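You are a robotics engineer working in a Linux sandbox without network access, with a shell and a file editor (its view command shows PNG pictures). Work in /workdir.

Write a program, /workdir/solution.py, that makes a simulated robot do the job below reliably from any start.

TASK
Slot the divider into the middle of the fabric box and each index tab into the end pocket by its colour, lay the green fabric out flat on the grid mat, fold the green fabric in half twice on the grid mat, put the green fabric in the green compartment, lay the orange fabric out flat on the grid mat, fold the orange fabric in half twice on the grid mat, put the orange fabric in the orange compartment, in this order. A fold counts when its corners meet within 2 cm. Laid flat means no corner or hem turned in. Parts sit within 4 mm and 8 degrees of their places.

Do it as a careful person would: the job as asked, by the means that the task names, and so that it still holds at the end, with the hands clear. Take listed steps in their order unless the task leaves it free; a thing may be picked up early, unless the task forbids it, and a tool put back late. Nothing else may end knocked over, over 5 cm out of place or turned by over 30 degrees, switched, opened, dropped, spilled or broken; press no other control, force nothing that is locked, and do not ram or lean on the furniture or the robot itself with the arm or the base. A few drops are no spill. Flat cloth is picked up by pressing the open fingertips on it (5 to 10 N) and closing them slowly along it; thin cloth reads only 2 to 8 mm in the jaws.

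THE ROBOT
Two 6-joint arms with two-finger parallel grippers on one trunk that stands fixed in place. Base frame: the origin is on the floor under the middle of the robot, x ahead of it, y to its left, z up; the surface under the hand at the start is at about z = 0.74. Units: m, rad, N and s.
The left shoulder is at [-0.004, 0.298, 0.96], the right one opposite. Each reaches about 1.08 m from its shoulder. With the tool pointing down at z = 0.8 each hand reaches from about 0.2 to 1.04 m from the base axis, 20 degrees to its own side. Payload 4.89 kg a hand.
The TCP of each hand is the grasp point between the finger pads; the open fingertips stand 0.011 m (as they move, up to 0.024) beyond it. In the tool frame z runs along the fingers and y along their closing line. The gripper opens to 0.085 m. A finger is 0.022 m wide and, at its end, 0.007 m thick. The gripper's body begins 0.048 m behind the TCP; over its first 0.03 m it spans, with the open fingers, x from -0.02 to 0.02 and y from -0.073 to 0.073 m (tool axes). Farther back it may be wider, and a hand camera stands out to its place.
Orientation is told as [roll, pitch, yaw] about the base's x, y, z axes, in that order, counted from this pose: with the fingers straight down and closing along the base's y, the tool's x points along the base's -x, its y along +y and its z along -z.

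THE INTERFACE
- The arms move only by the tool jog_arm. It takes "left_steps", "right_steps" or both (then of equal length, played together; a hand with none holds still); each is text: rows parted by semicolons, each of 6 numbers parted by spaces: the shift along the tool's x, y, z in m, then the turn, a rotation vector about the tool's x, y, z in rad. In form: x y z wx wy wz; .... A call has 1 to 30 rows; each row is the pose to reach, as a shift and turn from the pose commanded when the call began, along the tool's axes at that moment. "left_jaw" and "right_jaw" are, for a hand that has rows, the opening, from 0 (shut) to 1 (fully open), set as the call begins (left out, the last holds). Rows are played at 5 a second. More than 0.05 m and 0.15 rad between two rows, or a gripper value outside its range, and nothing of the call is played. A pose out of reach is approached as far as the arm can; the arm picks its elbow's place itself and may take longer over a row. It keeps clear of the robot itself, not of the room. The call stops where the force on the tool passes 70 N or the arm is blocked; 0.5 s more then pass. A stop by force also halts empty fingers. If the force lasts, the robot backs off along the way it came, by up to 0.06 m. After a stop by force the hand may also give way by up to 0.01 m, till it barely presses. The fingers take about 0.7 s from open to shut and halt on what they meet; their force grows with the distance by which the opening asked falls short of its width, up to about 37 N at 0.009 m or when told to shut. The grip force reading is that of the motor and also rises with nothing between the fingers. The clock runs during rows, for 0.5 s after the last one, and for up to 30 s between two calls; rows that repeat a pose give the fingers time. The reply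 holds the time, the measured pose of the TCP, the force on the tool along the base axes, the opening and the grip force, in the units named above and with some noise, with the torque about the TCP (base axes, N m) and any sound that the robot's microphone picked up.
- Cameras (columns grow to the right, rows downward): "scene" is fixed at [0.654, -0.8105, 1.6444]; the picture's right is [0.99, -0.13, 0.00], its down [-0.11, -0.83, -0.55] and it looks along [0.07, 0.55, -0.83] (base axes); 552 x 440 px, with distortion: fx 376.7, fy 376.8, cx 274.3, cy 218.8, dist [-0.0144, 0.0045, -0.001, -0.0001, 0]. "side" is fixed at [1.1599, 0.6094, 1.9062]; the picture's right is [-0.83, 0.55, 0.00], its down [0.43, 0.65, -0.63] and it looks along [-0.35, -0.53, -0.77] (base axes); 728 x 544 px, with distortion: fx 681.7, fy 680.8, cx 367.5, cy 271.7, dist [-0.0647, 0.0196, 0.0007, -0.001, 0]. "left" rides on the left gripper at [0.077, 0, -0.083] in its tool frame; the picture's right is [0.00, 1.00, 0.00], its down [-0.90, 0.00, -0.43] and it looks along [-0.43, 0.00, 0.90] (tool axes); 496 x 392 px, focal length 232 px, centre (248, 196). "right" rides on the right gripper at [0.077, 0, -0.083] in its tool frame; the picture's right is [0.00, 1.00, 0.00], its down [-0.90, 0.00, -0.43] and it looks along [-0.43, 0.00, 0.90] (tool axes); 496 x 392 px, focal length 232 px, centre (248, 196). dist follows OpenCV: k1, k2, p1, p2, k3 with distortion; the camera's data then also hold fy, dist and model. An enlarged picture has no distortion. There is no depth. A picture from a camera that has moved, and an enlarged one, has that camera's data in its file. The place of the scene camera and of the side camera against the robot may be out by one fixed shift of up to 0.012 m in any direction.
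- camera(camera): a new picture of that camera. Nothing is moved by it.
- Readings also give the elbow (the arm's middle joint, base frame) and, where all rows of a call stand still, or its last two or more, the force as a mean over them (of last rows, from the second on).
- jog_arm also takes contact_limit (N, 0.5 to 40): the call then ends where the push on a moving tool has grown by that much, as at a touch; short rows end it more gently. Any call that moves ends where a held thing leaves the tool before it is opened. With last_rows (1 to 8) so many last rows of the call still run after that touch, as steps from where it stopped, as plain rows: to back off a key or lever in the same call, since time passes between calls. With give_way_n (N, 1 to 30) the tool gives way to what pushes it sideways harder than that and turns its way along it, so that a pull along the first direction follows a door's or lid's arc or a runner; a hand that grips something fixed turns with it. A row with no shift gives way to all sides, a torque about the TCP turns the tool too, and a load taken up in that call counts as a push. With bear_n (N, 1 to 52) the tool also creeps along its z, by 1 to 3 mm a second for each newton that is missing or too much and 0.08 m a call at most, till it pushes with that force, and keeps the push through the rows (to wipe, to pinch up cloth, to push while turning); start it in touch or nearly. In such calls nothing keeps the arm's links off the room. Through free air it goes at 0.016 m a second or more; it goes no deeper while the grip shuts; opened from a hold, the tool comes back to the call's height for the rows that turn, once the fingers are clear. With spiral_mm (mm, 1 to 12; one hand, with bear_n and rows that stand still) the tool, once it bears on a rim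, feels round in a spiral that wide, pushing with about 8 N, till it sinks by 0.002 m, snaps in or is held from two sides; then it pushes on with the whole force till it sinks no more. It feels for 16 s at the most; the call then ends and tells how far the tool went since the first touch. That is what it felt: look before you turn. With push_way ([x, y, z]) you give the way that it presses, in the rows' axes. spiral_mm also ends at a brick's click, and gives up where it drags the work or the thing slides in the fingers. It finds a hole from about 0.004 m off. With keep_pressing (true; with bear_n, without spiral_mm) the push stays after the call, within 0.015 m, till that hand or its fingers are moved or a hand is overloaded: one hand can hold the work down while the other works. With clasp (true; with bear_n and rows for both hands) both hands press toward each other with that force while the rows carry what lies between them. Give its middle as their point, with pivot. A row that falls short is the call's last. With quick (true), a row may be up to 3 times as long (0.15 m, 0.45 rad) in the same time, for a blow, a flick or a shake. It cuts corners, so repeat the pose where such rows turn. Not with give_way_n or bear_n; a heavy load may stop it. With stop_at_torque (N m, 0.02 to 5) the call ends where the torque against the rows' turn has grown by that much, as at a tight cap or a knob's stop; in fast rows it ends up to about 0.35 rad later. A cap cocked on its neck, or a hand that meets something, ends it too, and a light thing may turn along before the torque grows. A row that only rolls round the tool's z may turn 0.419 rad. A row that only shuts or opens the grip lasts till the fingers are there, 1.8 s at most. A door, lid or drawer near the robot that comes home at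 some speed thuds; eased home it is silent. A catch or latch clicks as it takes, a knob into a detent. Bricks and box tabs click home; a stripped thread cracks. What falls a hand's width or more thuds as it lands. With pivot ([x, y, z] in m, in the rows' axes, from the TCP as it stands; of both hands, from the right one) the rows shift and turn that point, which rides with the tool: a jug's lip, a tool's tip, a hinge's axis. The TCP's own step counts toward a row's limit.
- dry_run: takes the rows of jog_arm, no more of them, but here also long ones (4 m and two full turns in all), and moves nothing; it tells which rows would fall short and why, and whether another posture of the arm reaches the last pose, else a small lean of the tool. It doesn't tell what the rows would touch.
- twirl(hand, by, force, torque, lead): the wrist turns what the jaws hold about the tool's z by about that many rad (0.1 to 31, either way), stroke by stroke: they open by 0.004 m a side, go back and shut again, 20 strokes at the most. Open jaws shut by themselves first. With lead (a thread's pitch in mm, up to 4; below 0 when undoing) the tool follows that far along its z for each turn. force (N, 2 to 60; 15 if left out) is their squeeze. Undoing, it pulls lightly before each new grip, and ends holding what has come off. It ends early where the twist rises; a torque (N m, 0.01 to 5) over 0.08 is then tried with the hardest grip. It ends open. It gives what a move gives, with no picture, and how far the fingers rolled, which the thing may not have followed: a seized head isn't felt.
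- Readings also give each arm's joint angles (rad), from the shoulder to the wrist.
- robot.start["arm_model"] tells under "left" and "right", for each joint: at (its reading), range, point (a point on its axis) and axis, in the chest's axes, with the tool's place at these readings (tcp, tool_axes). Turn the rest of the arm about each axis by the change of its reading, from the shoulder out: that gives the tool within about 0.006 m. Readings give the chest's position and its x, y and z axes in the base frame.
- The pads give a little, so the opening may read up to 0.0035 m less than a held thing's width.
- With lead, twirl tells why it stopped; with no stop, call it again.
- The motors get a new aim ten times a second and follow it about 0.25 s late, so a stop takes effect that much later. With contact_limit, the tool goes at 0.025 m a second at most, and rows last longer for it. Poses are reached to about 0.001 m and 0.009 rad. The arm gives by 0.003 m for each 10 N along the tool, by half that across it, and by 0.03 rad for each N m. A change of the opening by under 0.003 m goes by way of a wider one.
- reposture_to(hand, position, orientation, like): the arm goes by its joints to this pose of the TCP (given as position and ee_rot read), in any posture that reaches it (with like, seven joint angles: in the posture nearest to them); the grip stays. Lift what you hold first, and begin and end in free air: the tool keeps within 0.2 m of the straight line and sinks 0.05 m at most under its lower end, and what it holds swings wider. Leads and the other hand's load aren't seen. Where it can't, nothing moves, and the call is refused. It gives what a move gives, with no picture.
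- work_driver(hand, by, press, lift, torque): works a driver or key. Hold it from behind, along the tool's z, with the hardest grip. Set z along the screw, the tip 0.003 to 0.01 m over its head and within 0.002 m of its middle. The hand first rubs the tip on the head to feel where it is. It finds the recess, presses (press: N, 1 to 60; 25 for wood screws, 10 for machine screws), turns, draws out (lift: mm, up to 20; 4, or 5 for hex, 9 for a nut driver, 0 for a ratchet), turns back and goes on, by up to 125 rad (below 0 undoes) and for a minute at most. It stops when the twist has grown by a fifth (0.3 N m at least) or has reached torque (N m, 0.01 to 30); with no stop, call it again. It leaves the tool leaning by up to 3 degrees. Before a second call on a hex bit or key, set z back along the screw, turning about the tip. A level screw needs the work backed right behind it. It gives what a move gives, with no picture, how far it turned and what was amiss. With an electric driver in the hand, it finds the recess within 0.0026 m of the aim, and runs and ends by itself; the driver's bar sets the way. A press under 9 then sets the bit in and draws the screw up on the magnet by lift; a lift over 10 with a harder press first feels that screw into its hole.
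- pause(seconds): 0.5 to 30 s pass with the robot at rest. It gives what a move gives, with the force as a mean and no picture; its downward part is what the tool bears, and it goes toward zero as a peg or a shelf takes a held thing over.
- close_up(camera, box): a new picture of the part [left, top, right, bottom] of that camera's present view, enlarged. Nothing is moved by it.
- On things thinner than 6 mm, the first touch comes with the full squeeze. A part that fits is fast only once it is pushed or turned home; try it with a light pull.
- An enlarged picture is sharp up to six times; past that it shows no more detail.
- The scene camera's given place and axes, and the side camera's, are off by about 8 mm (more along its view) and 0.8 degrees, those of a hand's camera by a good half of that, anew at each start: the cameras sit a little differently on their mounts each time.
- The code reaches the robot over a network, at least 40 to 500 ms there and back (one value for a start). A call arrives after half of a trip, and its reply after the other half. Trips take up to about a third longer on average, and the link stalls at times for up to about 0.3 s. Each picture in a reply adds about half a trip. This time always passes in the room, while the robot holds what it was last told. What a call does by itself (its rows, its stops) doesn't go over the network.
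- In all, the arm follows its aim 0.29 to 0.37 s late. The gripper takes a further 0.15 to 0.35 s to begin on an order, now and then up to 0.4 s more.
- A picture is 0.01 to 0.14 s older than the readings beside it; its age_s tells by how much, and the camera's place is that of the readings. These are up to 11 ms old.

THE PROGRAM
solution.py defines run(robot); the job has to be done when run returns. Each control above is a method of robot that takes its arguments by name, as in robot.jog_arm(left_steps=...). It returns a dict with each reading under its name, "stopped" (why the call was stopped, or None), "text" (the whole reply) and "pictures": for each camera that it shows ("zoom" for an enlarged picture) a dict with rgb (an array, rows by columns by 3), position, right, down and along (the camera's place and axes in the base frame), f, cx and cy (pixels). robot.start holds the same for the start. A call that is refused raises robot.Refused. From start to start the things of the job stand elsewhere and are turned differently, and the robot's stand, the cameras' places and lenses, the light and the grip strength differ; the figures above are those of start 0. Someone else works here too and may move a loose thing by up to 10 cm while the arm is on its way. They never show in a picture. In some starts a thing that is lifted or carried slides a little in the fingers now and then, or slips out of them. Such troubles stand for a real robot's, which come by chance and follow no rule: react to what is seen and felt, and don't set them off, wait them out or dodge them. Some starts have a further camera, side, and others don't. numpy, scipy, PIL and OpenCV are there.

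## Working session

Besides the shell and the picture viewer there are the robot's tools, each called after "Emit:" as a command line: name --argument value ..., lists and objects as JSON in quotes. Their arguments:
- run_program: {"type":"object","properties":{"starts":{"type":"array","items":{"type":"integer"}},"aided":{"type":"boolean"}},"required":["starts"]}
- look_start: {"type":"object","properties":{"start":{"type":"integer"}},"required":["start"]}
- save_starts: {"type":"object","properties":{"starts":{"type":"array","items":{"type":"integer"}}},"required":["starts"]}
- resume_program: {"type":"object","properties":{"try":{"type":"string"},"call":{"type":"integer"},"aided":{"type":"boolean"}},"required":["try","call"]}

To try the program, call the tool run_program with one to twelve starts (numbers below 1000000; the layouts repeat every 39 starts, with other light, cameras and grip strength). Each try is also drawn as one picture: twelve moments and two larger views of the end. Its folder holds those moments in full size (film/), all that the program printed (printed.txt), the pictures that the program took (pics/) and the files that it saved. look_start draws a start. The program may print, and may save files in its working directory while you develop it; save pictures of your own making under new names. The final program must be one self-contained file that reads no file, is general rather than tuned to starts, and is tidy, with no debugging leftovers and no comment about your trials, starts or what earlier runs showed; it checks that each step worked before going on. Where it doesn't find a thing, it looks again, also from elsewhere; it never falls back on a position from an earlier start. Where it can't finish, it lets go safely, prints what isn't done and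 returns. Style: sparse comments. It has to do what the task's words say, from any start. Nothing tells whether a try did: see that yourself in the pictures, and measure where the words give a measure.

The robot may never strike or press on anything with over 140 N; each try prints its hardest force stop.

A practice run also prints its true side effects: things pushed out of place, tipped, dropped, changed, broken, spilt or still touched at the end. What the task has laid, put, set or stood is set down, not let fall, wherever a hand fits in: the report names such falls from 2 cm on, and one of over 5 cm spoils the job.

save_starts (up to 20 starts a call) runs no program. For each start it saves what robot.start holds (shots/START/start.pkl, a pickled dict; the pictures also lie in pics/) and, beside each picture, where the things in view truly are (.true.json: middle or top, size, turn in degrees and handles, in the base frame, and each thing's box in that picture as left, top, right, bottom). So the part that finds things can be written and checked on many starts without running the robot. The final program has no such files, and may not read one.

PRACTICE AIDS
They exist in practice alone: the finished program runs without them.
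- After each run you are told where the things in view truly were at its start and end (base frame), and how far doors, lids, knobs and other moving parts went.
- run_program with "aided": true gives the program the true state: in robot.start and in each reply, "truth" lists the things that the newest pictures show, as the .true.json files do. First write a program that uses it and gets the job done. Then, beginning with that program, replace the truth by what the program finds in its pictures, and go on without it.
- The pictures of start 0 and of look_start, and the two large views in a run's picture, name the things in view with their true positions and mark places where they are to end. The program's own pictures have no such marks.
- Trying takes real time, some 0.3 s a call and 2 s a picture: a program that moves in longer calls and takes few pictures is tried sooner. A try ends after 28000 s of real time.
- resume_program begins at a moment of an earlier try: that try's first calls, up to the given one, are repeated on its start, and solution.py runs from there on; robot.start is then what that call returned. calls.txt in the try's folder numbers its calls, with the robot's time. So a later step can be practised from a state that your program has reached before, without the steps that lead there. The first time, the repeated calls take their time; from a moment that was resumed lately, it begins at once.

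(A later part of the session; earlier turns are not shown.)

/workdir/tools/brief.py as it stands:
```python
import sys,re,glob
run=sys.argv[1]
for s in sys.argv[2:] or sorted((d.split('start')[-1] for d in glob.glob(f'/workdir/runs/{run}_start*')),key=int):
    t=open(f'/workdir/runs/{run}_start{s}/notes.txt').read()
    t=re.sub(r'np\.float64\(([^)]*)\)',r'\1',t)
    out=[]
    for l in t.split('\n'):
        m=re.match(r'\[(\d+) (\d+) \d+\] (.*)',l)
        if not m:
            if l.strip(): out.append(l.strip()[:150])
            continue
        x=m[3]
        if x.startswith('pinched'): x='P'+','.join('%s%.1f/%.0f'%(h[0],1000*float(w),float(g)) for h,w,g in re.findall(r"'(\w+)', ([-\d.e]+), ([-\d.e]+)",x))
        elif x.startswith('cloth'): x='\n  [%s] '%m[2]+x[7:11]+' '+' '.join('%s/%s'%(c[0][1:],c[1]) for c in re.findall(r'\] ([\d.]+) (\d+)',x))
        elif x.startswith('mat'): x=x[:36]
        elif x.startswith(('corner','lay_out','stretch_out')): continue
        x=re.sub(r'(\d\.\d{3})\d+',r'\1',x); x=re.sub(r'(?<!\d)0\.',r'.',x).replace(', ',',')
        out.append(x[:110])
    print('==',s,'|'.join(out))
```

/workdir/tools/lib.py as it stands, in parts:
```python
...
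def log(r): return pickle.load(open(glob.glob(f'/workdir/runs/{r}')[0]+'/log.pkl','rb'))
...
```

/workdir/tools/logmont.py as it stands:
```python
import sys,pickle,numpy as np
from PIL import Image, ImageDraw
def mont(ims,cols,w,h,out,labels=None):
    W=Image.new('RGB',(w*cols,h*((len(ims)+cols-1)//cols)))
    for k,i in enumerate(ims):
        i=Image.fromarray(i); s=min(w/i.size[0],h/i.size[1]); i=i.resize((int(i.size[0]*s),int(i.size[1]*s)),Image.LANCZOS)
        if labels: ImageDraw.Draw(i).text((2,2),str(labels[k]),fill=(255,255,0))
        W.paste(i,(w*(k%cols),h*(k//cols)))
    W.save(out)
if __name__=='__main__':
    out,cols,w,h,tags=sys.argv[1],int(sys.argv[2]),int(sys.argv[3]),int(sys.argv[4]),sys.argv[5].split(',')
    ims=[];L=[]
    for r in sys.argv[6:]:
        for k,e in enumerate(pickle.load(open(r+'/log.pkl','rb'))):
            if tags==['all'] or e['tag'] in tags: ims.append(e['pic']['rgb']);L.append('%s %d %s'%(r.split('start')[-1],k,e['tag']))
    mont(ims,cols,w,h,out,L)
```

View /workdir/view/a.png

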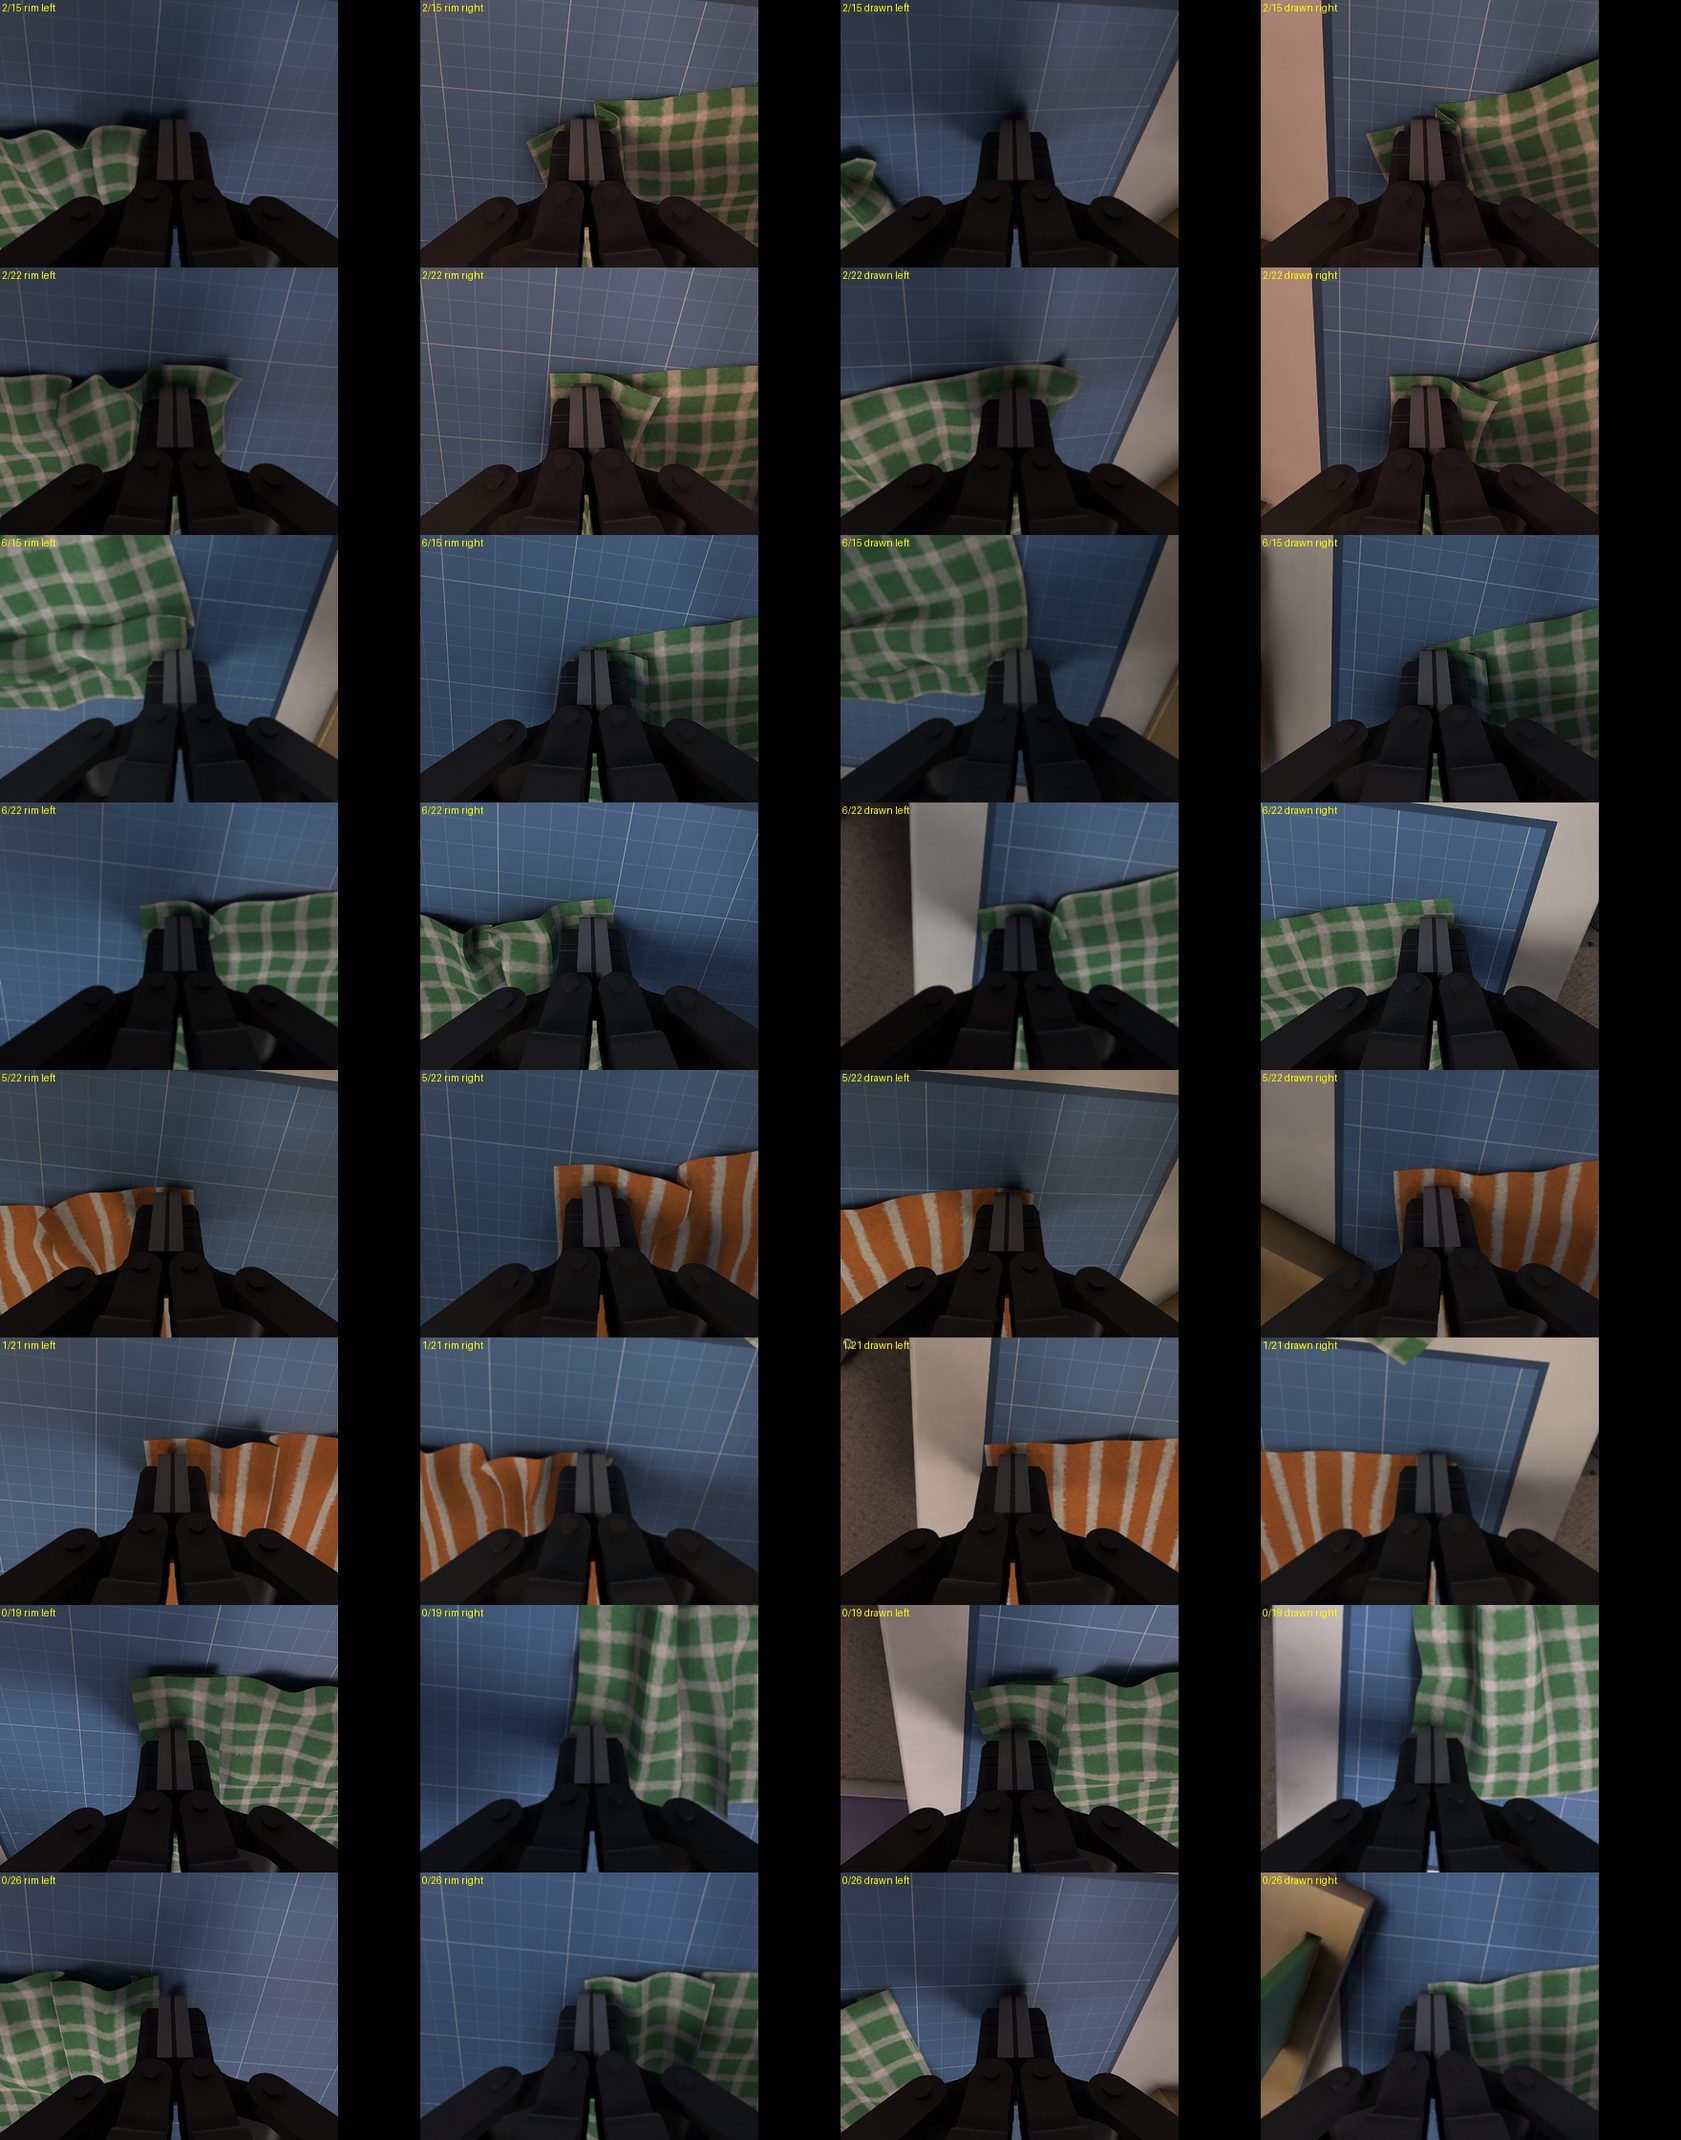

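```bash
cd /workdir && cut -c1-150 runs/016_start1/notes.txt | head -40; sed -n 30,75p runs/016_start1/calls.txt | cut -c1-140
```

```text
[13 20 28] cloth 0.0180 ['[ 0.07 -0.42] 0.63 1'] 
[13 20 28] hang [ 0.1 -0.4] 0.62 False
[17 30 63] closed 0.0
[17 30 63] pinched [('right', 0.0, 30.5)]
[21 35 83] the pinch missed the orange fabric
[27 41 94] cloth 0.0176 ['[ 0.08 -0.42] 0.30 2'] 
[27 41 94] hang [ 0.1 -0.4] 0.52 False
[31 49 124] closed 1.2
[32 51 133] pinched [('right', 0.0012, 38.4)]
[49 88 294] cloth 0.0221 ['[-0.08  0.08] 0.52 2', '[0.   0.08] 0.49 2', '[-0.13 -0.13] 0.32 1', '[-0.05 -0.16] 0.32 3'] 
[49 88 295] pair 1.55/1.55 n1 hem -1.0 t0.0 [-0.05  0.06]C0.63 [-0.1 -0.1]d0.12
[53 102 359] closed 0.3 2.7
[53 102 359] pinched [('left', 0.0003, 22.6), ('right', 0.0027, 6.0)]
[57 108 391] the pinch missed the orange fabric
[63 117 405] cloth 0.0233 ['[-0.09  0.08] 0.94 0', '[0.01 0.09] 0.55 11'] 
[63 117 406] pair 1.90/1.90 n1  1.0 t0.0 [-0.06  0.06]C0.99 [-0.06 -0.1 ]d0.63
[67 131 454] closed 1.8 3.9
[68 132 461] pinched [('left', 0.0018, 37.6), ('right', 0.0036, 3.8)]
[70 137 485] taut 0.177 0.021 1.9
[73 144 514] taut 0.178 0.007 2.1
[86 162 564] cloth 0.0353 ['[-0.07  0.06] 0.94 1', '[0.1  0.12] 0.82 11', '[ 0.01 -0.16] 0.81 0'] 
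[86 162 566] pair 2.20/2.20 n1 hem -1.0 t0.0 [-0.04  0.05]C0.98 [ 0.01 -0.13]C0.63
[90 176 603] closed 4.6 2.1
[91 177 610] pinched [('left', 0.0015, 37.9), ('right', 0.0017, 37.8)]
[93 183 630] taut 0.193 0.025 2.2
[96 190 662] taut 0.197 0.002 4.4
[109 210 710] cloth 0.0582 ['[0.09 0.12] 0.91 0', '[-0.12 -0.15] 0.91 0', '[-0.15  0.09] 0.89 5', '[ 0.11 -0.11] 0.87 0'] 
[109 210 712] pair 2.84/2.84 n1 hem -1.0 t0.0 [-0.11  0.07]C0.89 [-0.09 -0.13]C0.97
[113 222 733] closed 1.8 1.4
[114 223 737] pinched [('left', 0.0018, 38.0), ('right', 0.0014, 38.0)]
[116 228 760] taut 0.211 0.024 1.9
[119 235 787] taut 0.216 0.002 3.5
[136 256 839] cloth 0.0579 ['[-0.15  0.11] 0.95 1', '[0.08 0.14] 0.91 2', '[ 0.11 -0.1 ] 0.83 0', '[-0.12 -0.13] 0.68 0'] 
[136 256 839] NOT
30 49.3 s jog_arm
31 51.2 s jog_arm
32 57.9 s jog_arm
33 61.9 s jog_arm
34 64.0 s jog_arm
35 67.8 s jog_arm
36 69.1 s jog_arm
37 70.3 s jog_arm
38 72.6 s jog_arm
39 73.8 s jog_arm
40 75.5 s jog_arm
41 78.4 s jog_arm
42 79.6 s jog_arm
43 84.7 s jog_arm
44 84.7 s close_up
45 86.1 s jog_arm
46 86.2 s close_up
47 87.5 s jog_arm
48 87.5 s close_up
49 92.7 s jog_arm
50 93.9 s jog_arm
51 95.4 s jog_arm
52 101.8 s jog_arm
53 102.7 s jog_arm
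54 104.0 s jog_arm
55 106.2 s jog_arm
56 107.5 s jog_arm
57 112.1 s jog_arm
58 112.1 s close_up
59 114.5 s jog_arm
60 114.5 s close_up
61 116.7 s jog_arm
62 116.7 s close_up
63 121.9 s jog_arm
64 123.2 s jog_arm
65 124.7 s jog_arm
66 131.1 s jog_arm
67 132.2 s jog_arm
68 135.3 s jog_arm
69 137.4 s jog_arm
70 138.2 s jog_arm
71 142.1 s jog_arm
72 143.5 s jog_arm
73 144.6 s jog_arm
74 145.8 s jog_arm
75 148.1 s jog_arm
```

```bash
cd /workdir && python3 tools/seq2.py 014 240 view/a.png p 0 2 4 6 8 10 2>&1 | tail -3; python3 tools/brief.py 014 0 2 4 6 8 10 | cut -c1-170 | grep -v "^ *$" | head -50
```

```text
== 0 
  [24] .015 .88/0|pair .98/.98 n1  -1.0 t.2 [-.12 -.2 ]e.50 [-.05 -.32]d.21|Pl1.7/37,r2.0/37|taut .141 .033 1.1|
  [74] .030 .56/1 .35/4|pair 1.39/2.04 n8  -1.0 t.4 [-.01  .03]e.55 [-.15  .04]d.61|Pl1.6/35,r2.8/16|taut .117 .004 3.9|
  [127] .052 .95/0 .88/0 .63/2 .36/0|w l .15 [-2.  4. 12.] [ 2. -8.  7.] |w l .40 [ 3. -1. 12.] [ 4. -1. 16.] |OFF left .010 .018 None|w r .15 [-1. -. 11.] [-3.  .  7.] |
  [202] .036 .94/0 .91/0 .83/0 .79/0|pair 2.61/2.61 n1 hem -1.0 t.0 [-.17  .15]C.96 [-.16 -.05]C.90|Pl1.7/8,r1.5/37|taut .219 .047 1.4|
  [253] .031 .95/0 .94/1 .93/0 .70/0|pair 2.58/2.58 n1 hem 1.0 t.0 [-.04  .08]C1.02 [-.01 -.1 ]C.98|Pl2.3/37,r1.5/36|taut .184 .010 1.8|
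  [298] .027 .86/0 .79/0 .36/0|hang [ .09 -.07] .81 True|Pr1.6/37|
  [344] .036 .79/3|NOT
== 2 
  [18] .015 .91/0 .67/0|pair 1.18/1.18 n1  -1.0 t.2 [-.11 -.2 ]e.52 [-.06 -.33]C.37|Pl1.4/29,r1.9/25|taut .149 .027 2.2|
  [58] .044 .90/0 .86/0 .37/1|pair 2.82/2.82 n1 hem 1.0 t.0 [.03 .05]C.96 [-.03 -.14]C.99|Pl1.6/29,r1.7/28|taut .205 .016 2.3|OFF left .013 .004 None|
  [102] .052 .96/0 .80/0 .44/0 .33/0|w r .40 [ 2.  . 14.] [-1. -.  7.] |OFF left .010 .013 None|w r .40 [ 2.  1. 13.] [-3. -1.  5.] |OFF left .009 .013 None|w l .40 [-2. 
  [165] .051 .89/2 .86/0 .64/5 .51/0|no stroke [.14 .1 ]|no stroke [.03 .13]|no stroke [-.05  .13]|
  [193] .054 .92/2 .86/1 .73/2 .65/0|w r .40 [ 6. -. 15.] [-2.  1. 15.] |OFF left .008 .018 None|w r .40 [-4.  2. 11.] [-3.  1. 16.] |OFF right .036 .001 None|OFF left .0
  [245] .046 .90/2 .90/2 .52/3 .51/0|pair 2.86/2.86 n1 hem -1.0 t.0 [.02 .03]C.98 [ .08 -.16]C.96|Pl1.5/28,r1.6/28|taut .197 .018 1.3|
  [287] .049 .91/0 .86/3 .69/1 .52/0|w l .40 [-10.   2.  16.] [15. -2. 18.] |OFF left .014 .033 None|no stroke [-.18 -.01]|no stroke [-.18  .07]|w r .15 [-3. -. 12.] [4. 
  [328] .041 .93/0 .86/2 .81/1 .76/5|NOT
== 4 
  [24] .015 .90/0|pair 1.05/1.05 n1  -1.0 t.2 [-.11 -.19]e.54 [-.05 -.32]d.24|Pl2.0/8,r2.8/3|taut .152 .037 2.1|
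  [76] .027 .70/1 .61/2 .54/4 .41/2|pair 1.80/1.80 n1 hem 1.0 t.2 [-.15  .05]C.71 [-.03 -.01]d.60|Pl9.7/22,r1.5/22|taut .155 .050 1.5|
  [130] .049 .95/0 .93/1 .58/1 .16/1|w r .40 [ 3. -. 13.] [-8.  1.  9.] |OFF left .009 .016 None|w r .40 [ 5. -. 14.] [-5.  .  6.] |OFF left .009 .015 None|no stroke [.12
  [192] .048 .94/0 .92/2 .75/5|flip 2.90/2.90 n1 hem 1.0 t.0 [-.1   .13]C.99 [-.02 -.05]C.98|Pl1.6/22,r2.0/7|taut .211 .020 1.9|OFF left .033 .001 None|OFF right .022 .00
  [242] .048 .93/1 .90/0 .82/4 .44/1|w r .40 [ 5.  2. 14.] [-2.  .  5.] |OFF left .008 .014 None|w r .40 [-4.  . 11.] [-1. -1.  7.] |OFF left .013 .004 None|w r .40 [-3. 
== 6 
  [20] .016 .86/0 .82/3 .61/0|pair 1.26/1.26 n1  -1.0 t.2 [-.12 -.2 ]e.54 [-.04 -.33]C.44|OFF left .011 .007 stopped in row 2 (left hand): the held thing left the tool; t
== 8 
  [20] .016 .89/0 .74/3|pair 1.24/1.24 n1  -1.0 t.2 [-.11 -.2 ]e.52 [-.04 -.33]C.44|Pl1.4/34,r2.6/34|taut .150 .028 1.3|
  [67] .034 .86/0 .61/7 .44/2 .12/0|pair 1.85/1.91 n2  1.0 t.2 [-.15  .03]C.60 [.03 .02]C.94|Pl2.5/7,r1.5/34|taut .161 .008 1.9|
  [112] .050 .92/0 .81/0 .75/3|w r .40 [ 5. -2. 12.] [-6.  3.  7.] |OFF left .008 .017 None|no stroke [.15 .12]|w r .40 [-3.  . 12.] [-4.  1.  8.] |OFF left .009 .007 Non
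  [157] .033 .93/0 .91/0 .53/1|pair 2.64/2.64 n1 hem -1.0 t.0 [.05 .01]C.97 [ .19 -.11]C.99|Pl1.6/34,r1.8/33|taut .198 .031 1.7|
  [204] .053 .92/0 .75/0 .73/0 .33/0|w l .40 [-8.  1. 15.] [13. -2. 18.] |OFF left .012 .028 None|w r .40 [-6. -4. 14.] [10.  7. 17.] |OFF right .009 .028 None|w r .40 [ 
  [276] .035 .83/1 .75/3 .45/1 .15/8|pair 2.02/2.02 n1 hem -1.0 t.2 [.03 .13]d.60 [-.11  .08]C.80|Pl2.2/7,r1.6/34|taut .162 .035 1.5|
  [325] .045 .77/8 .42/0 .38/12 .35/1|NOT
== 10 
  [18] .016 .88/0 .71/1 .48/0|pair 1.15/1.15 n1  -1.0 t.2 [-.12 -.2 ]e.47 [-.06 -.33]C.39|Pl1.5/37,r1.9/6|taut .146 .026 2.3|
  [59] .044 .90/0 .87/0 .52/2|pair 2.81/2.81 n1 hem 1.0 t.0 [.02 .05]C.97 [-.03 -.14]C.96|Pl1.5/38,r1.9/36|taut .207 .019 1.8|OFF left .015 .005 None|
  [98] .058 .95/0 .93/0 .91/0 .81/3|FLAT
```

```bash
cd /workdir && grep -n "def lay_out" -A32 old_fabric15.py; grep -n "def sinking" -A4 old_fabric15.py; grep -n "def let_go" -A22 old_fabric15.py; grep -n "def halve" -A62 old_fabric12.py
```

```text
221:    def lay_out(self, grips, course):
222-        """Hangs the fabric from both hands, taut, and lays it down."""
223-        self.pinch(grips)
224-        course.span -= 0.008
225-        self.carry(course.rising(0.3), ease=True)
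226-        course.span = self.tauten(0.35 - course.span)
227-        self.carry(course.sinking()[:1], ease=True)
228-        self.carry(course.sinking()[1:-1], 0.12)
229-        self.peek('over')
230-        self.carry(course.sinking()[-1:], 0.12)
231-        self.smooth_out(course.lead * course.end.R[:, 0])
232-
233-    def hang_out(self, spots):
234-        """Hangs the fabric from the right hand by its best spot, and trails it across the mat."""
235-        station = lambda u, v, z: {'right': (self.mat.place([u, v, z]), self.mat.R[:, 1])}
236-        for spot in sorted(spots, key=lambda spot: -spot.merit):
237-            wanted = (spot.corner.tip + 0.036 * spot.bulk, spot.bulk) if spot.corner else (spot.point, spot.closing)
238-            grips = self.choose({'right': wanted}, lambda _: [station(-0.02, -0.16, 0.0)])
239-            if grips:
240-                break
241-        note('hang', self.mat.local(spot.point)[:2].round(2), '%.2f' % spot.merit, bool(spot.corner))
242-        self.pinch(grips)
243-        grip = self.held['right']
244-        self.carry([{'right': (grip.point + 0.25 * UP, grip.inward)}, station(-0.05, 0.0, 0.41)], ease=True)
245-        self.carry([station(-0.06, 0.17, 0.36)], ease=True)
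246-        self.carry([station(-0.06, 0.155, 0.32), station(-0.02, -0.14, 0.04), station(-0.02, -0.16, 0.004)], 0.15)
247-        self.smooth_out()
248-
249-    def plan_lay(self, cloth, spots, flip):
250-        """The most promising pair of spots that the hands can take: the poorer spot's merit, the grips and their course."""
251-        arm, pairs = self.body.arms['left'], []
252-        squareness = np.interp(cloth.area, [0.03, 0.05], [0.3, 1.0])
253-        for left in spots:
64:    def sinking(self):
65-        return self.before_end(((self.hang + 0.035, self.hang + 0.04), (min(self.hang + 0.01, self.run - 0.02), self.hang - 0.005), (0.025, 0.045), (-0.016, DEPTH - PLEAT / 2 + 0.011), (0.0, 0.003)))
66-
67-    def checkpoints(self):
68-        return self.rising(self.hang + 0.06)[:2] + self.sinking()[::3]
184:    def let_go(self, opening=0.03, rows=3):
185-        body = self.body
186-        if rows:
187-            body.stay(self.held, rows, opening)
188-        poses = {hand: body.pose(hand) for hand in self.held}
189-        body.sweep({hand: [(p - 0.06 * R[:, 2], R)] for hand, (p, R) in poses.items()}, 0.15, {hand: opening for hand in poses})
190-        self.left_at, self.held = [self.tip(hand) for hand in self.held], {}
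191-
192-    def set_down(self):
193-        """Lays whatever is still held on the mat and opens the fingers."""
194-        body = self.body
195-        empty = [hand for hand in self.held if not HOLDING < body.width(hand) < 0.02]
196-        self.left_at = [self.tip(hand) for hand in self.held] or self.left_at
197-        self.held = {hand: grip for hand, grip in self.held.items() if hand not in empty}
198-        if empty:
199-            body.sweep({hand: [raised(body.pose(hand), 0.05)] for hand in empty}, jaws={hand: PLEAT for hand in empty})
200-        if not self.held:
201-            return
202-        if len(self.held) == 1:
203-            body.travel({hand: self.cell.park(hand) for hand in HANDS if hand not in self.held})
204-        middle = np.mean([self.tip(hand) for hand in self.held], axis=0)
205-        goal = self.mat.place([-0.05, 0.03, 0.012])
206-        shifts = [at_height(goal - middle, 0.0), goal - middle]
354:    def halve(self, box, angle, middle, lead, hands=2, force=7):
355-        """Lifts the fabric by its middle line, so that the halves hang together, and lays them down as one."""
356-        centre, along, length, width = box
357-        span, hang = (width - 0.03) * (hands - 1), (length - PLEAT) / 2
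358-        sense = np.sign(along @ turn(angle * UP) @ self.mat.R[:, 0])
359-        inwards = {hand: np.array([sense, 0, 0]) for hand in HANDS}
360-        station = lambda s, z: self.pair(middle + lead * heading(angle)[:2] * s, angle, span, z, inwards)
361-        wanted = [(centre + sign * sense * np.cross(UP, along) * span / 2, along) for sign in (1, -1)][:hands]
362-        grips = self.choose(wanted, lambda _: station(hang / 2, 0.0), [HANDS[-hands:]], (0.0, 0.38) if span < 0.15 and hands == 2 else (0.0,))
363-        self.pinch(grips, force=force)
364-        self.carry([{hand: (grip.point + (hang + 0.025) * UP, grip.inward) for hand, grip in grips.items()}], 0.12)
365-        self.carry([station(-hang / 2 - 0.05, hang + 0.025)], ease=True)
366-        self.cell.snapshot('halves')
367-        self.carry([station(s, z) for s, z in ((-hang / 2 - 0.03, hang - 0.005), (hang / 2 - 0.035, 0.035), (hang / 2 - 0.005, 0.006))], 0.1)
368-        self.let_go()
369-
370-    def stow(self, spine, inward, floor, way):
371-        self.pinch(self.choose([(spine + inward * 0.012, inward)], lambda _: {'left': (floor, -way)}, [('left',)]), 0.036)
372-        grip = self.held['left']
373-        self.carry([{'left': (grip.point + 0.06 * UP + inward * 0.02, inward)}, {'left': (grip.point + 0.19 * UP + inward * 0.05, inward)},
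374-                    {'left': (floor - way * 0.06 + 0.2 * UP, -way)}], ease=True)
375-        self.cell.snapshot('packet')
376-        self.carry([{'left': (floor + way * s + z * UP, -way)} for s, z in ((-0.062, 0.112), (-0.045, 0.09), (0.025, 0.035), (0.047, 0.008))], 0.08)
377-        self.let_go(0.022)
```

```bash
cd /workdir && cat > tools/t10.py <<'E'
from lib import *
import collections
ims=[];L=[]
for s in range(12):
    lg=log(f'015_start{s}')
    print(s,collections.Counter(e['tag'] for e in lg))
E
python3 tools/t10.py
```

```text
0 Counter({'slant': 12, 'survey': 6, 'over': 6, 'down': 6, 'open': 6, 'cal': 3})
1 Counter({'slant': 14, 'survey': 7, 'over': 4, 'down': 4, 'open': 4, 'cal': 3})
2 Counter({'slant': 14, 'over': 10, 'down': 10, 'open': 10, 'survey': 8, 'cal': 3})
3 Counter({'slant': 14, 'survey': 7, 'over': 4, 'down': 4, 'open': 4, 'cal': 3})
4 Counter({'slant': 12, 'over': 8, 'down': 8, 'open': 8, 'survey': 6, 'cal': 3})
5 Counter({'slant': 14, 'over': 10, 'down': 10, 'open': 10, 'survey': 7, 'cal': 3})
6 Counter({'slant': 14, 'survey': 10, 'cal': 3})
7 Counter({'slant': 12, 'over': 8, 'down': 8, 'open': 8, 'survey': 6, 'cal': 3})
8 Counter({'slant': 12, 'survey': 7, 'over': 4, 'down': 4, 'open': 4, 'cal': 3})
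9 Counter({'slant': 14, 'survey': 8, 'over': 6, 'down': 6, 'open': 6, 'cal': 3})
10 Counter({'slant': 14, 'survey': 9, 'cal': 3, 'over': 2, 'down': 2, 'open': 2})
11 Counter({'slant': 14, 'over': 10, 'down': 10, 'open': 10, 'survey': 8, 'cal': 3})
```

```bash
cd /workdir && grep -n "def smooth_out" -A24 old_fabric15.py; cat > tools/t10.py <<'E'
from lib import *
ims=[];L=[]
for s,n in (('2',2),('2',3),('5',3),('5',4),('11',3),('11',4),('4',3),('7',3)):
    lg=log(f'015_start{s}')
    idx=[k for k,e in enumerate(lg) if e['tag']=='over']
    k=idx[2*n]
    for j in (0,2,4,1,3,5):
        e=lg[k+j]; im=e['pic']['rgb']; h,w=im.shape[:2]
        ims.append(im[h//8:-h//8,w//8:-w//8]); L.append('%s/%d %s %s'%(s,k,e['tag'],e['cam']))
mont(ims,6,310,245,'view/a.png',L)
E
python3 tools/t10.py
```

```text
169:    def smooth_out(self, lead=1):
170-        """Undoes the pleats: opens the fingers while they press, and draws the slack outward."""
171-        body, opening, force = self.body, PLEAT + 0.006, SMOOTH
172-        body.stay(self.held, 3, bear_n=force)
173-        self.peek('down')
174-        body.stay(self.held, 5, opening, bear_n=force)
175-        self.peek('open')
176-        paths = {}
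177-        for hand, grip in self.held.items():
178-            p, R = body.pose(hand)
179-            way = -grip.side * level(R[:, 1]) if np.isscalar(lead) else lead
180-            paths[hand] = [(p + way * s * DRAW, R) for s in np.linspace(0.15, 1, 6)]
181-        body.play(paths, bear_n=force)
182-        self.let_go(opening, 0)
183-
184-    def let_go(self, opening=0.03, rows=3):
185-        body = self.body
186-        if rows:
187-            body.stay(self.held, rows, opening)
188-        poses = {hand: body.pose(hand) for hand in self.held}
189-        body.sweep({hand: [(p - 0.06 * R[:, 2], R)] for hand, (p, R) in poses.items()}, 0.15, {hand: opening for hand in poses})
190-        self.left_at, self.held = [self.tip(hand) for hand in self.held], {}
191-
192-    def set_down(self):
193-        """Lays whatever is still held on the mat and opens the fingers."""
```

View /workdir/view/a.png

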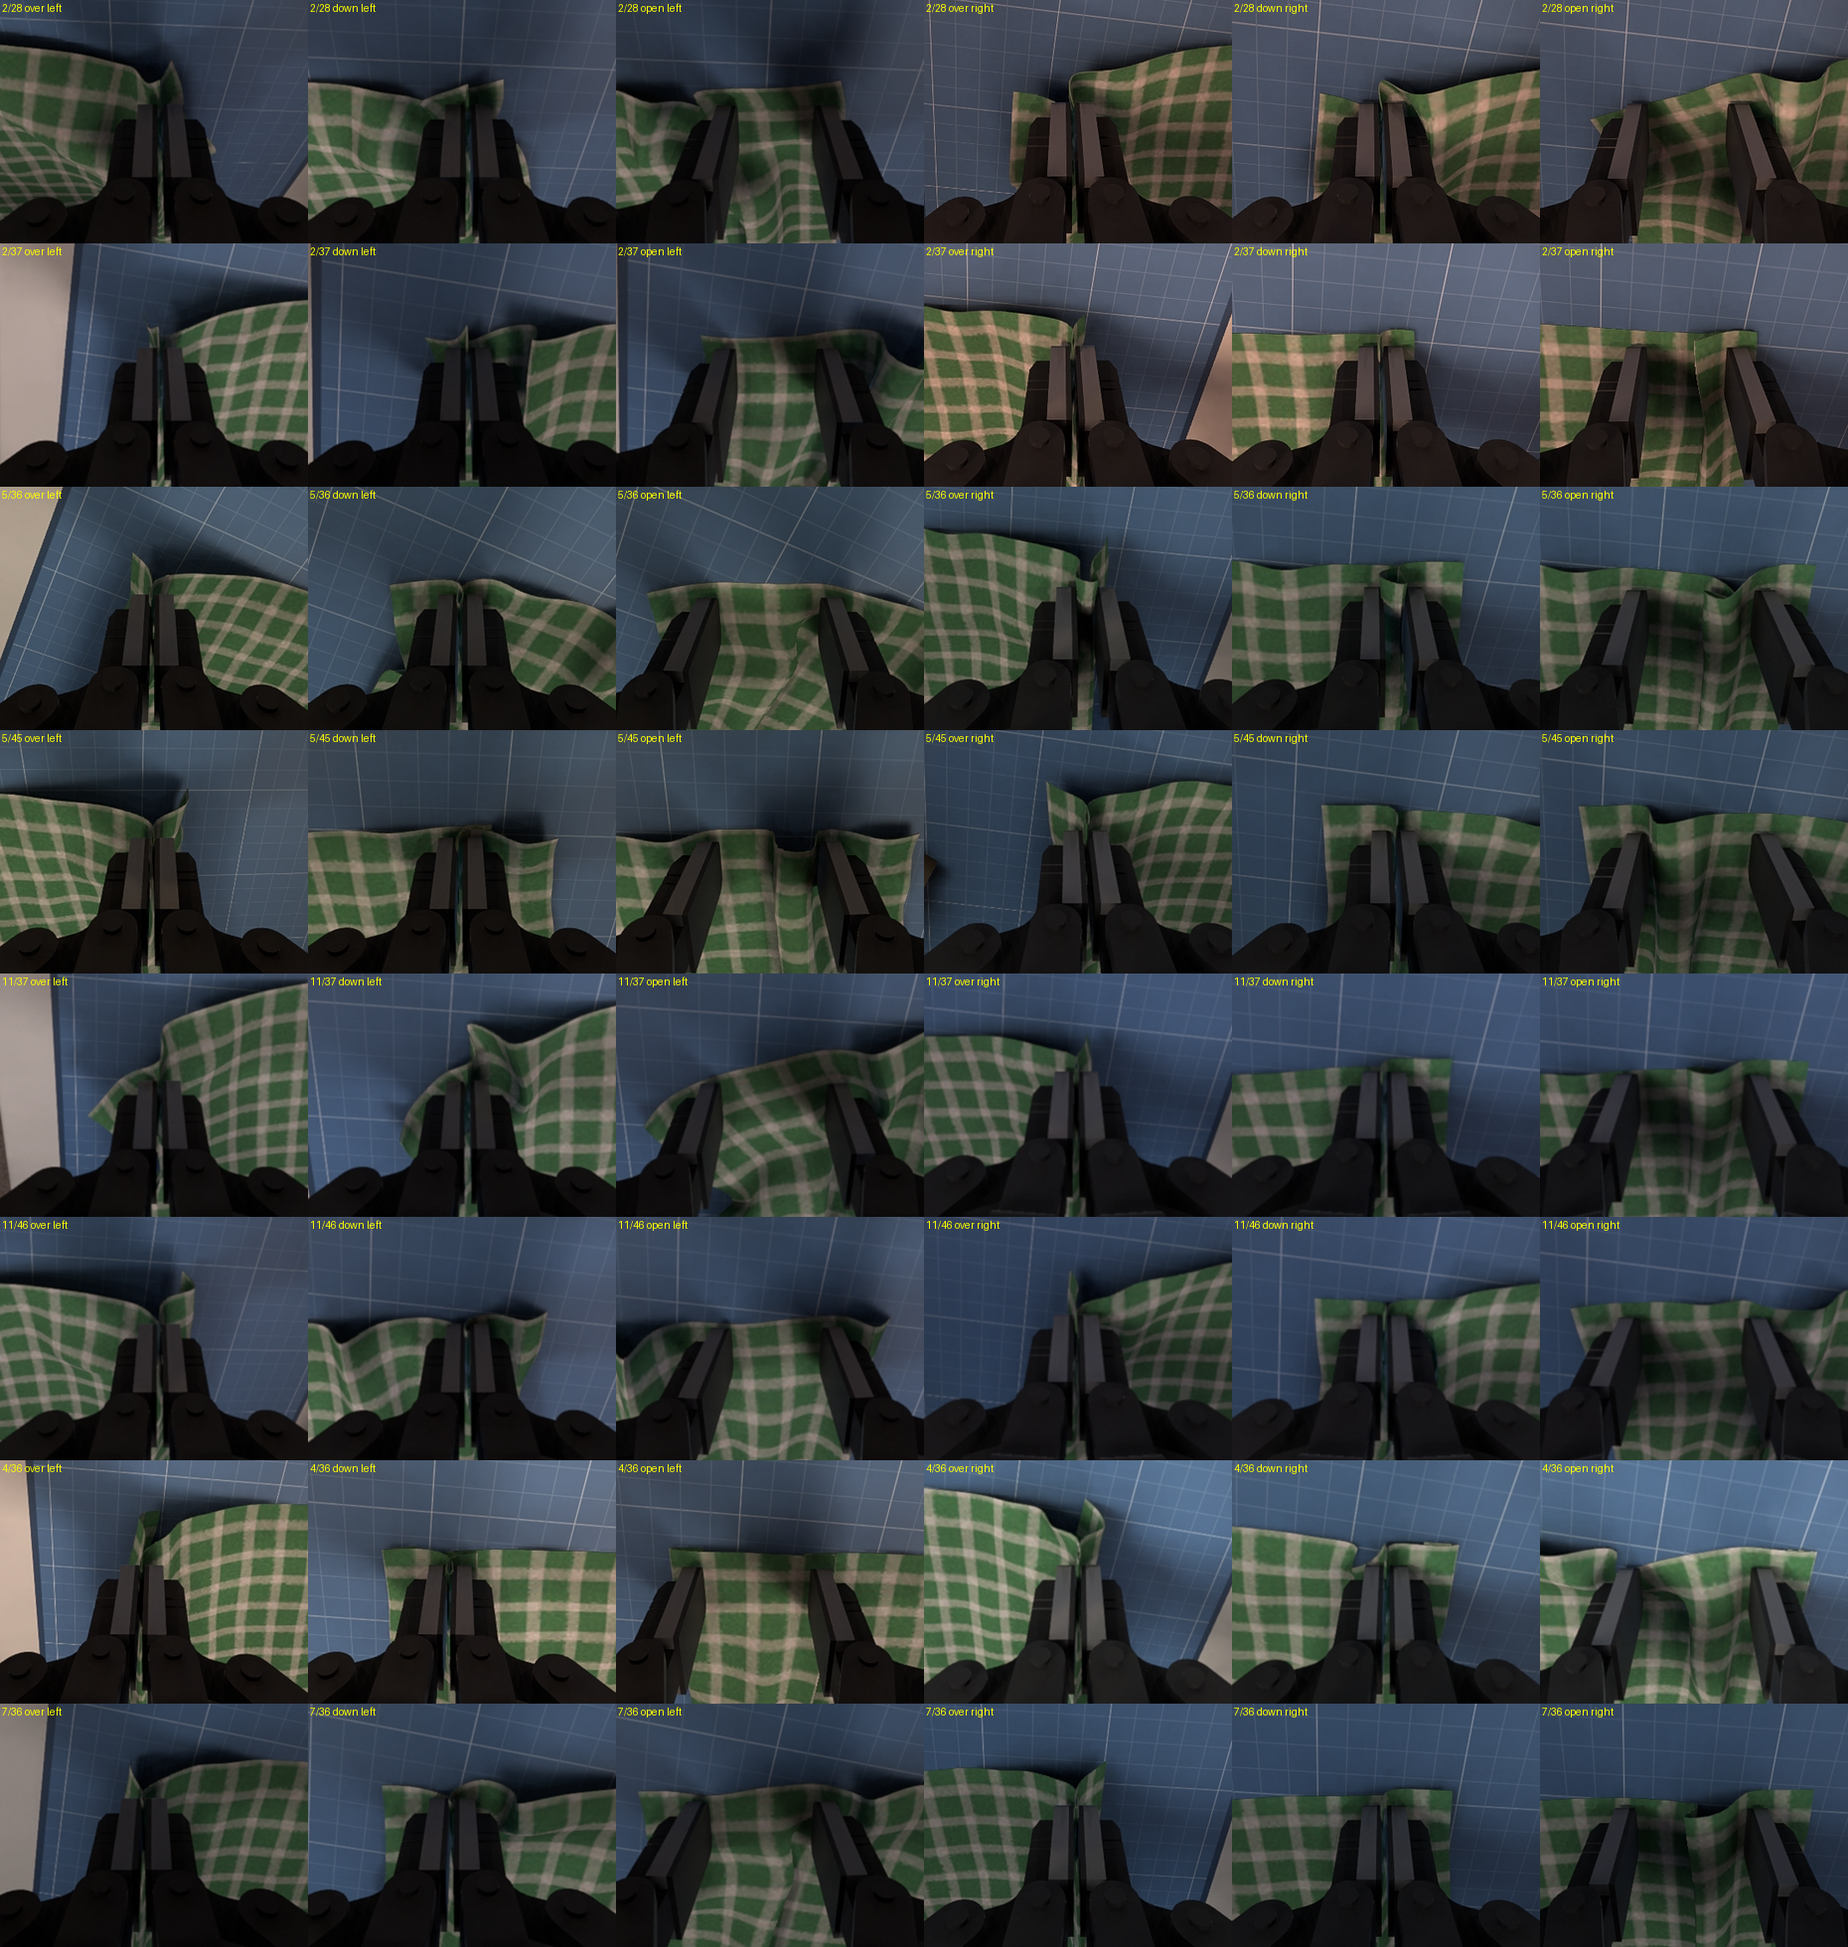

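```bash
cd /workdir && grep -l "" runs/01[0-6]_start*/notes.txt | wc -l; grep -h -c "pinched" runs/01[0-6]_start*/notes.txt | paste -sd+ | bc; grep -B2 -A1 -E "left the tool|not in the fingers" runs/01[0-6]_start*/notes.txt | sed 's/runs\///; s/notes.txt//; s/; the commanded.*//' | grep -v "cloth 0" | cut -c1-170 | head -90
```

```text
84
011_start7/-[9 18 27] stretch_out
011_start7/-[14 28 65] pinched [('right', 0.0, 25.2)]
011_start7/:[14 28 65] the orange fabric is not in the fingers
--
011_start7/-[59 139 592] OFF right 0.0820 0.024 None
011_start7/-[62 144 599] pinched [('left', 0.0002, 25.9), ('right', 0.0001, 24.0)]
011_start7/:[62 144 599] the orange fabric is not in the fingers
011_start7/-[63 147 602] OFF right 0.1981 0.281 stopped in row 9 (left hand): the force on the tool passed its limit at 72 N (the readings are from after the stop) (hand 
--
012_start10/-[28 44 53] stretch_out
012_start10/:[33 57 94] OFF right 0.0066 0.005 stopped in row 2 (right hand): the held thing left the tool
012_start10/-[33 57 94] pinched [('right', 0.0, 0.0)]
012_start10/:[33 57 94] the orange fabric is not in the fingers
--
012_start4/-[28 56 63] stretch_out
012_start4/:[33 68 100] OFF right 0.0095 0.006 stopped in row 2 (right hand): the held thing left the tool
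012_start4/-[33 68 100] pinched [('right', 0.0003, 0.1)]
012_start4/:[33 68 100] the orange fabric is not in the fingers
--
012_start6/-[80 171 542] OFF left 0.0287 0.005 stopped in row 3 (left hand): the arm was blocked (hand on the other arm)
012_start6/-[83 177 554] pinched [('right', 0.0, 30.1), ('left', 0.0, 33.7)]
012_start6/:[83 177 554] the green fabric is not in the fingers
--
012_start8/-[58 118 389] pinched [('right', 0.0009, 33.8)]
012_start8/-[58 118 389] corner [-0.0495 -0.0242  0.    ]
012_start8/:[60 127 454] OFF right 0.0261 0.490 stopped in row 8 (right hand): the held thing left the tool
012_start8/:[60 127 454] OFF left 0.0008 0.002 stopped in row 8 (right hand): the held thing left the tool
012_start8/:[60 127 454] the orange fabric is not in the fingers
--
012_start9/-[76 156 500] OFF right 0.0192 0.000 None
012_start9/-[76 156 500] pinched [('left', 0.0, 23.2), ('right', 0.0001, 26.1)]
012_start9/:[76 156 500] the green fabric is not in the fingers
--
013_start11/-[32 63 175] pair 1.42/1.42 n1  -1 t0.0 [-0.08  0.01]C1.07 h0.4 [-0.07 -0.15]e0.12 h12.8
013_start11/-[37 74 205] pinched [('left', 0.0016, 39.0), ('right', 0.0002, 29.5)]
013_start11/:[37 74 205] the orange fabric is not in the fingers
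--
013_start3/-[71 141 377] pair 1.93/1.93 n1  -1 t0.0 [0.03 0.16]C0.96 h3.6 [-0.08 -0.07]e0.65 h2.5
013_start3/:[76 152 398] OFF left 0.0060 0.002 stopped in row 2 (left hand): the held thing left the tool
013_start3/:[76 152 398] OFF right 0.0057 0.003 stopped in row 2 (left hand): the held thing left the tool
013_start3/-[76 152 398] pinched [('left', 0.0, 24.8), ('right', 0.0017, 30.2)]
013_start3/:[76 152 398] the orange fabric is not in the fingers
--
013_start5/-[51 94 277] hang [ 0.05 -0.12] 0.80 True
013_start5/-[56 104 302] pinched [('right', 0.0, 30.6)]
013_start5/:[56 104 302] the orange fabric is not in the fingers
--
013_start9/-[32 66 194] pair 1.48/1.48 n1  1 t0.4 [-0.14  0.  ]C1.03 h1.2 [-0.03 -0.03]e0.28 h7.7
013_start9/:[37 84 240] OFF left 0.0103 0.002 stopped in row 2 (left hand): the held thing left the tool
013_start9/:[37 84 240] OFF right 0.0070 0.002 stopped in row 2 (left hand): the held thing left the tool
013_start9/-[37 84 240] pinched [('left', 0.0, 22.4), ('right', 0.0, 25.8)]
013_start9/:[37 84 240] the orange fabric is not in the fingers
--
014_start3/-[98 195 566] pair 2.76/2.76 n1 hem -1.0 t0.0 [-0.16  0.09]C0.97 [-0.14 -0.12]C0.86
014_start3/:[103 211 614] OFF left 0.0041 0.003 stopped in row 2 (left hand): the held thing left the tool
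014_start3/:[103 211 614] OFF right 0.0011 0.001 stopped in row 2 (left hand): the held thing left the tool
014_start3/-[103 211 614] pinched [('left', 0.0, 21.8), ('right', 0.0018, 30.9)]
014_start3/:[103 211 614] the green fabric is not in the fingers
--
014_start5/-[13 19 29] pair 1.12/1.12 n1  -1.0 t0.2 [-0.12 -0.2 ]e0.52 [-0.04 -0.33]C0.31
014_start5/:[18 36 84] OFF left 0.0045 0.006 stopped in row 2 (left hand): the held thing left the tool
014_start5/:[18 36 84] OFF right 0.0044 0.001 stopped in row 2 (left hand): the held thing left the tool
014_start5/-[18 36 84] pinched [('left', 0.0001, 30.7), ('right', 0.0016, 38.1)]
014_start5/:[18 36 84] the green fabric is not in the fingers
014_start5/-[31 55 150] Traceback (most recent call last):
--
014_start6/-[13 20 28] pair 1.26/1.26 n1  -1.0 t0.2 [-0.12 -0.2 ]e0.54 [-0.04 -0.33]C0.44
014_start6/:[18 33 76] OFF left 0.0112 0.007 stopped in row 2 (left hand): the held thing left the tool
014_start6/:[18 33 76] OFF right 0.0075 0.005 stopped in row 2 (left hand): the held thing left the tool
014_start6/-[18 33 76] pinched [('left', 0.0, 25.0), ('right', 0.0022, 40.5)]
014_start6/:[18 33 76] the green fabric is not in the fingers
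014_start6/-[31 51 144] Traceback (most recent call last):
--
015_start1/-[18 35 76] pinched [('left', 0.0014, 37.8), ('right', 0.0015, 37.5)]
015_start1/-[20 42 111] taut 0.168 0.036 1.1
015_start1/:[27 59 211] OFF left 0.0418 0.014 stopped in row 3 (left hand): the held thing left the tool
015_start1/:[27 59 211] OFF right 0.0375 0.007 stopped in row 3 (left hand): the held thing left the tool
--
015_start1/-[59 108 381] pair 2.86/2.86 n1 hem -1.0 t0.0 [-0.07  0.1 ]C0.91 [-0.05 -0.1 ]C0.98
015_start1/:[64 124 420] OFF left 0.0071 0.005 stopped in row 2 (right hand): the held thing left the tool
015_start1/:[64 124 420] OFF right 0.0043 0.001 stopped in row 2 (right hand): the held thing left the tool
015_start1/-[64 124 420] pinched [('left', 0.0015, 38.0), ('right', 0.0, 30.9)]
015_start1/:[64 124 420] the green fabric is not in the fingers
015_start1/-[75 143 463] pair 2.65/2.65 n1 hem -1.0 t0.2 [-0.07 -0.1 ]C0.94 [ 0.12 -0.07]C0.81
015_start1/:[80 159 501] OFF left 0.0054 0.002 stopped in row 2 (right hand): the held thing left the tool
015_start1/:[80 159 501] OFF right 0.0049 0.002 stopped in row 2 (right hand): the held thing left the tool
015_start1/-[80 159 501] pinched [('left', 0.002, 5.8), ('right', 0.0, 30.3)]
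015_start1/:[80 159 501] the green fabric is not in the fingers
--
015_start1/-[96 191 583] pinched [('left', 0.0017, 37.6), ('right', 0.0016, 37.3)]bash: bc: command not found
```

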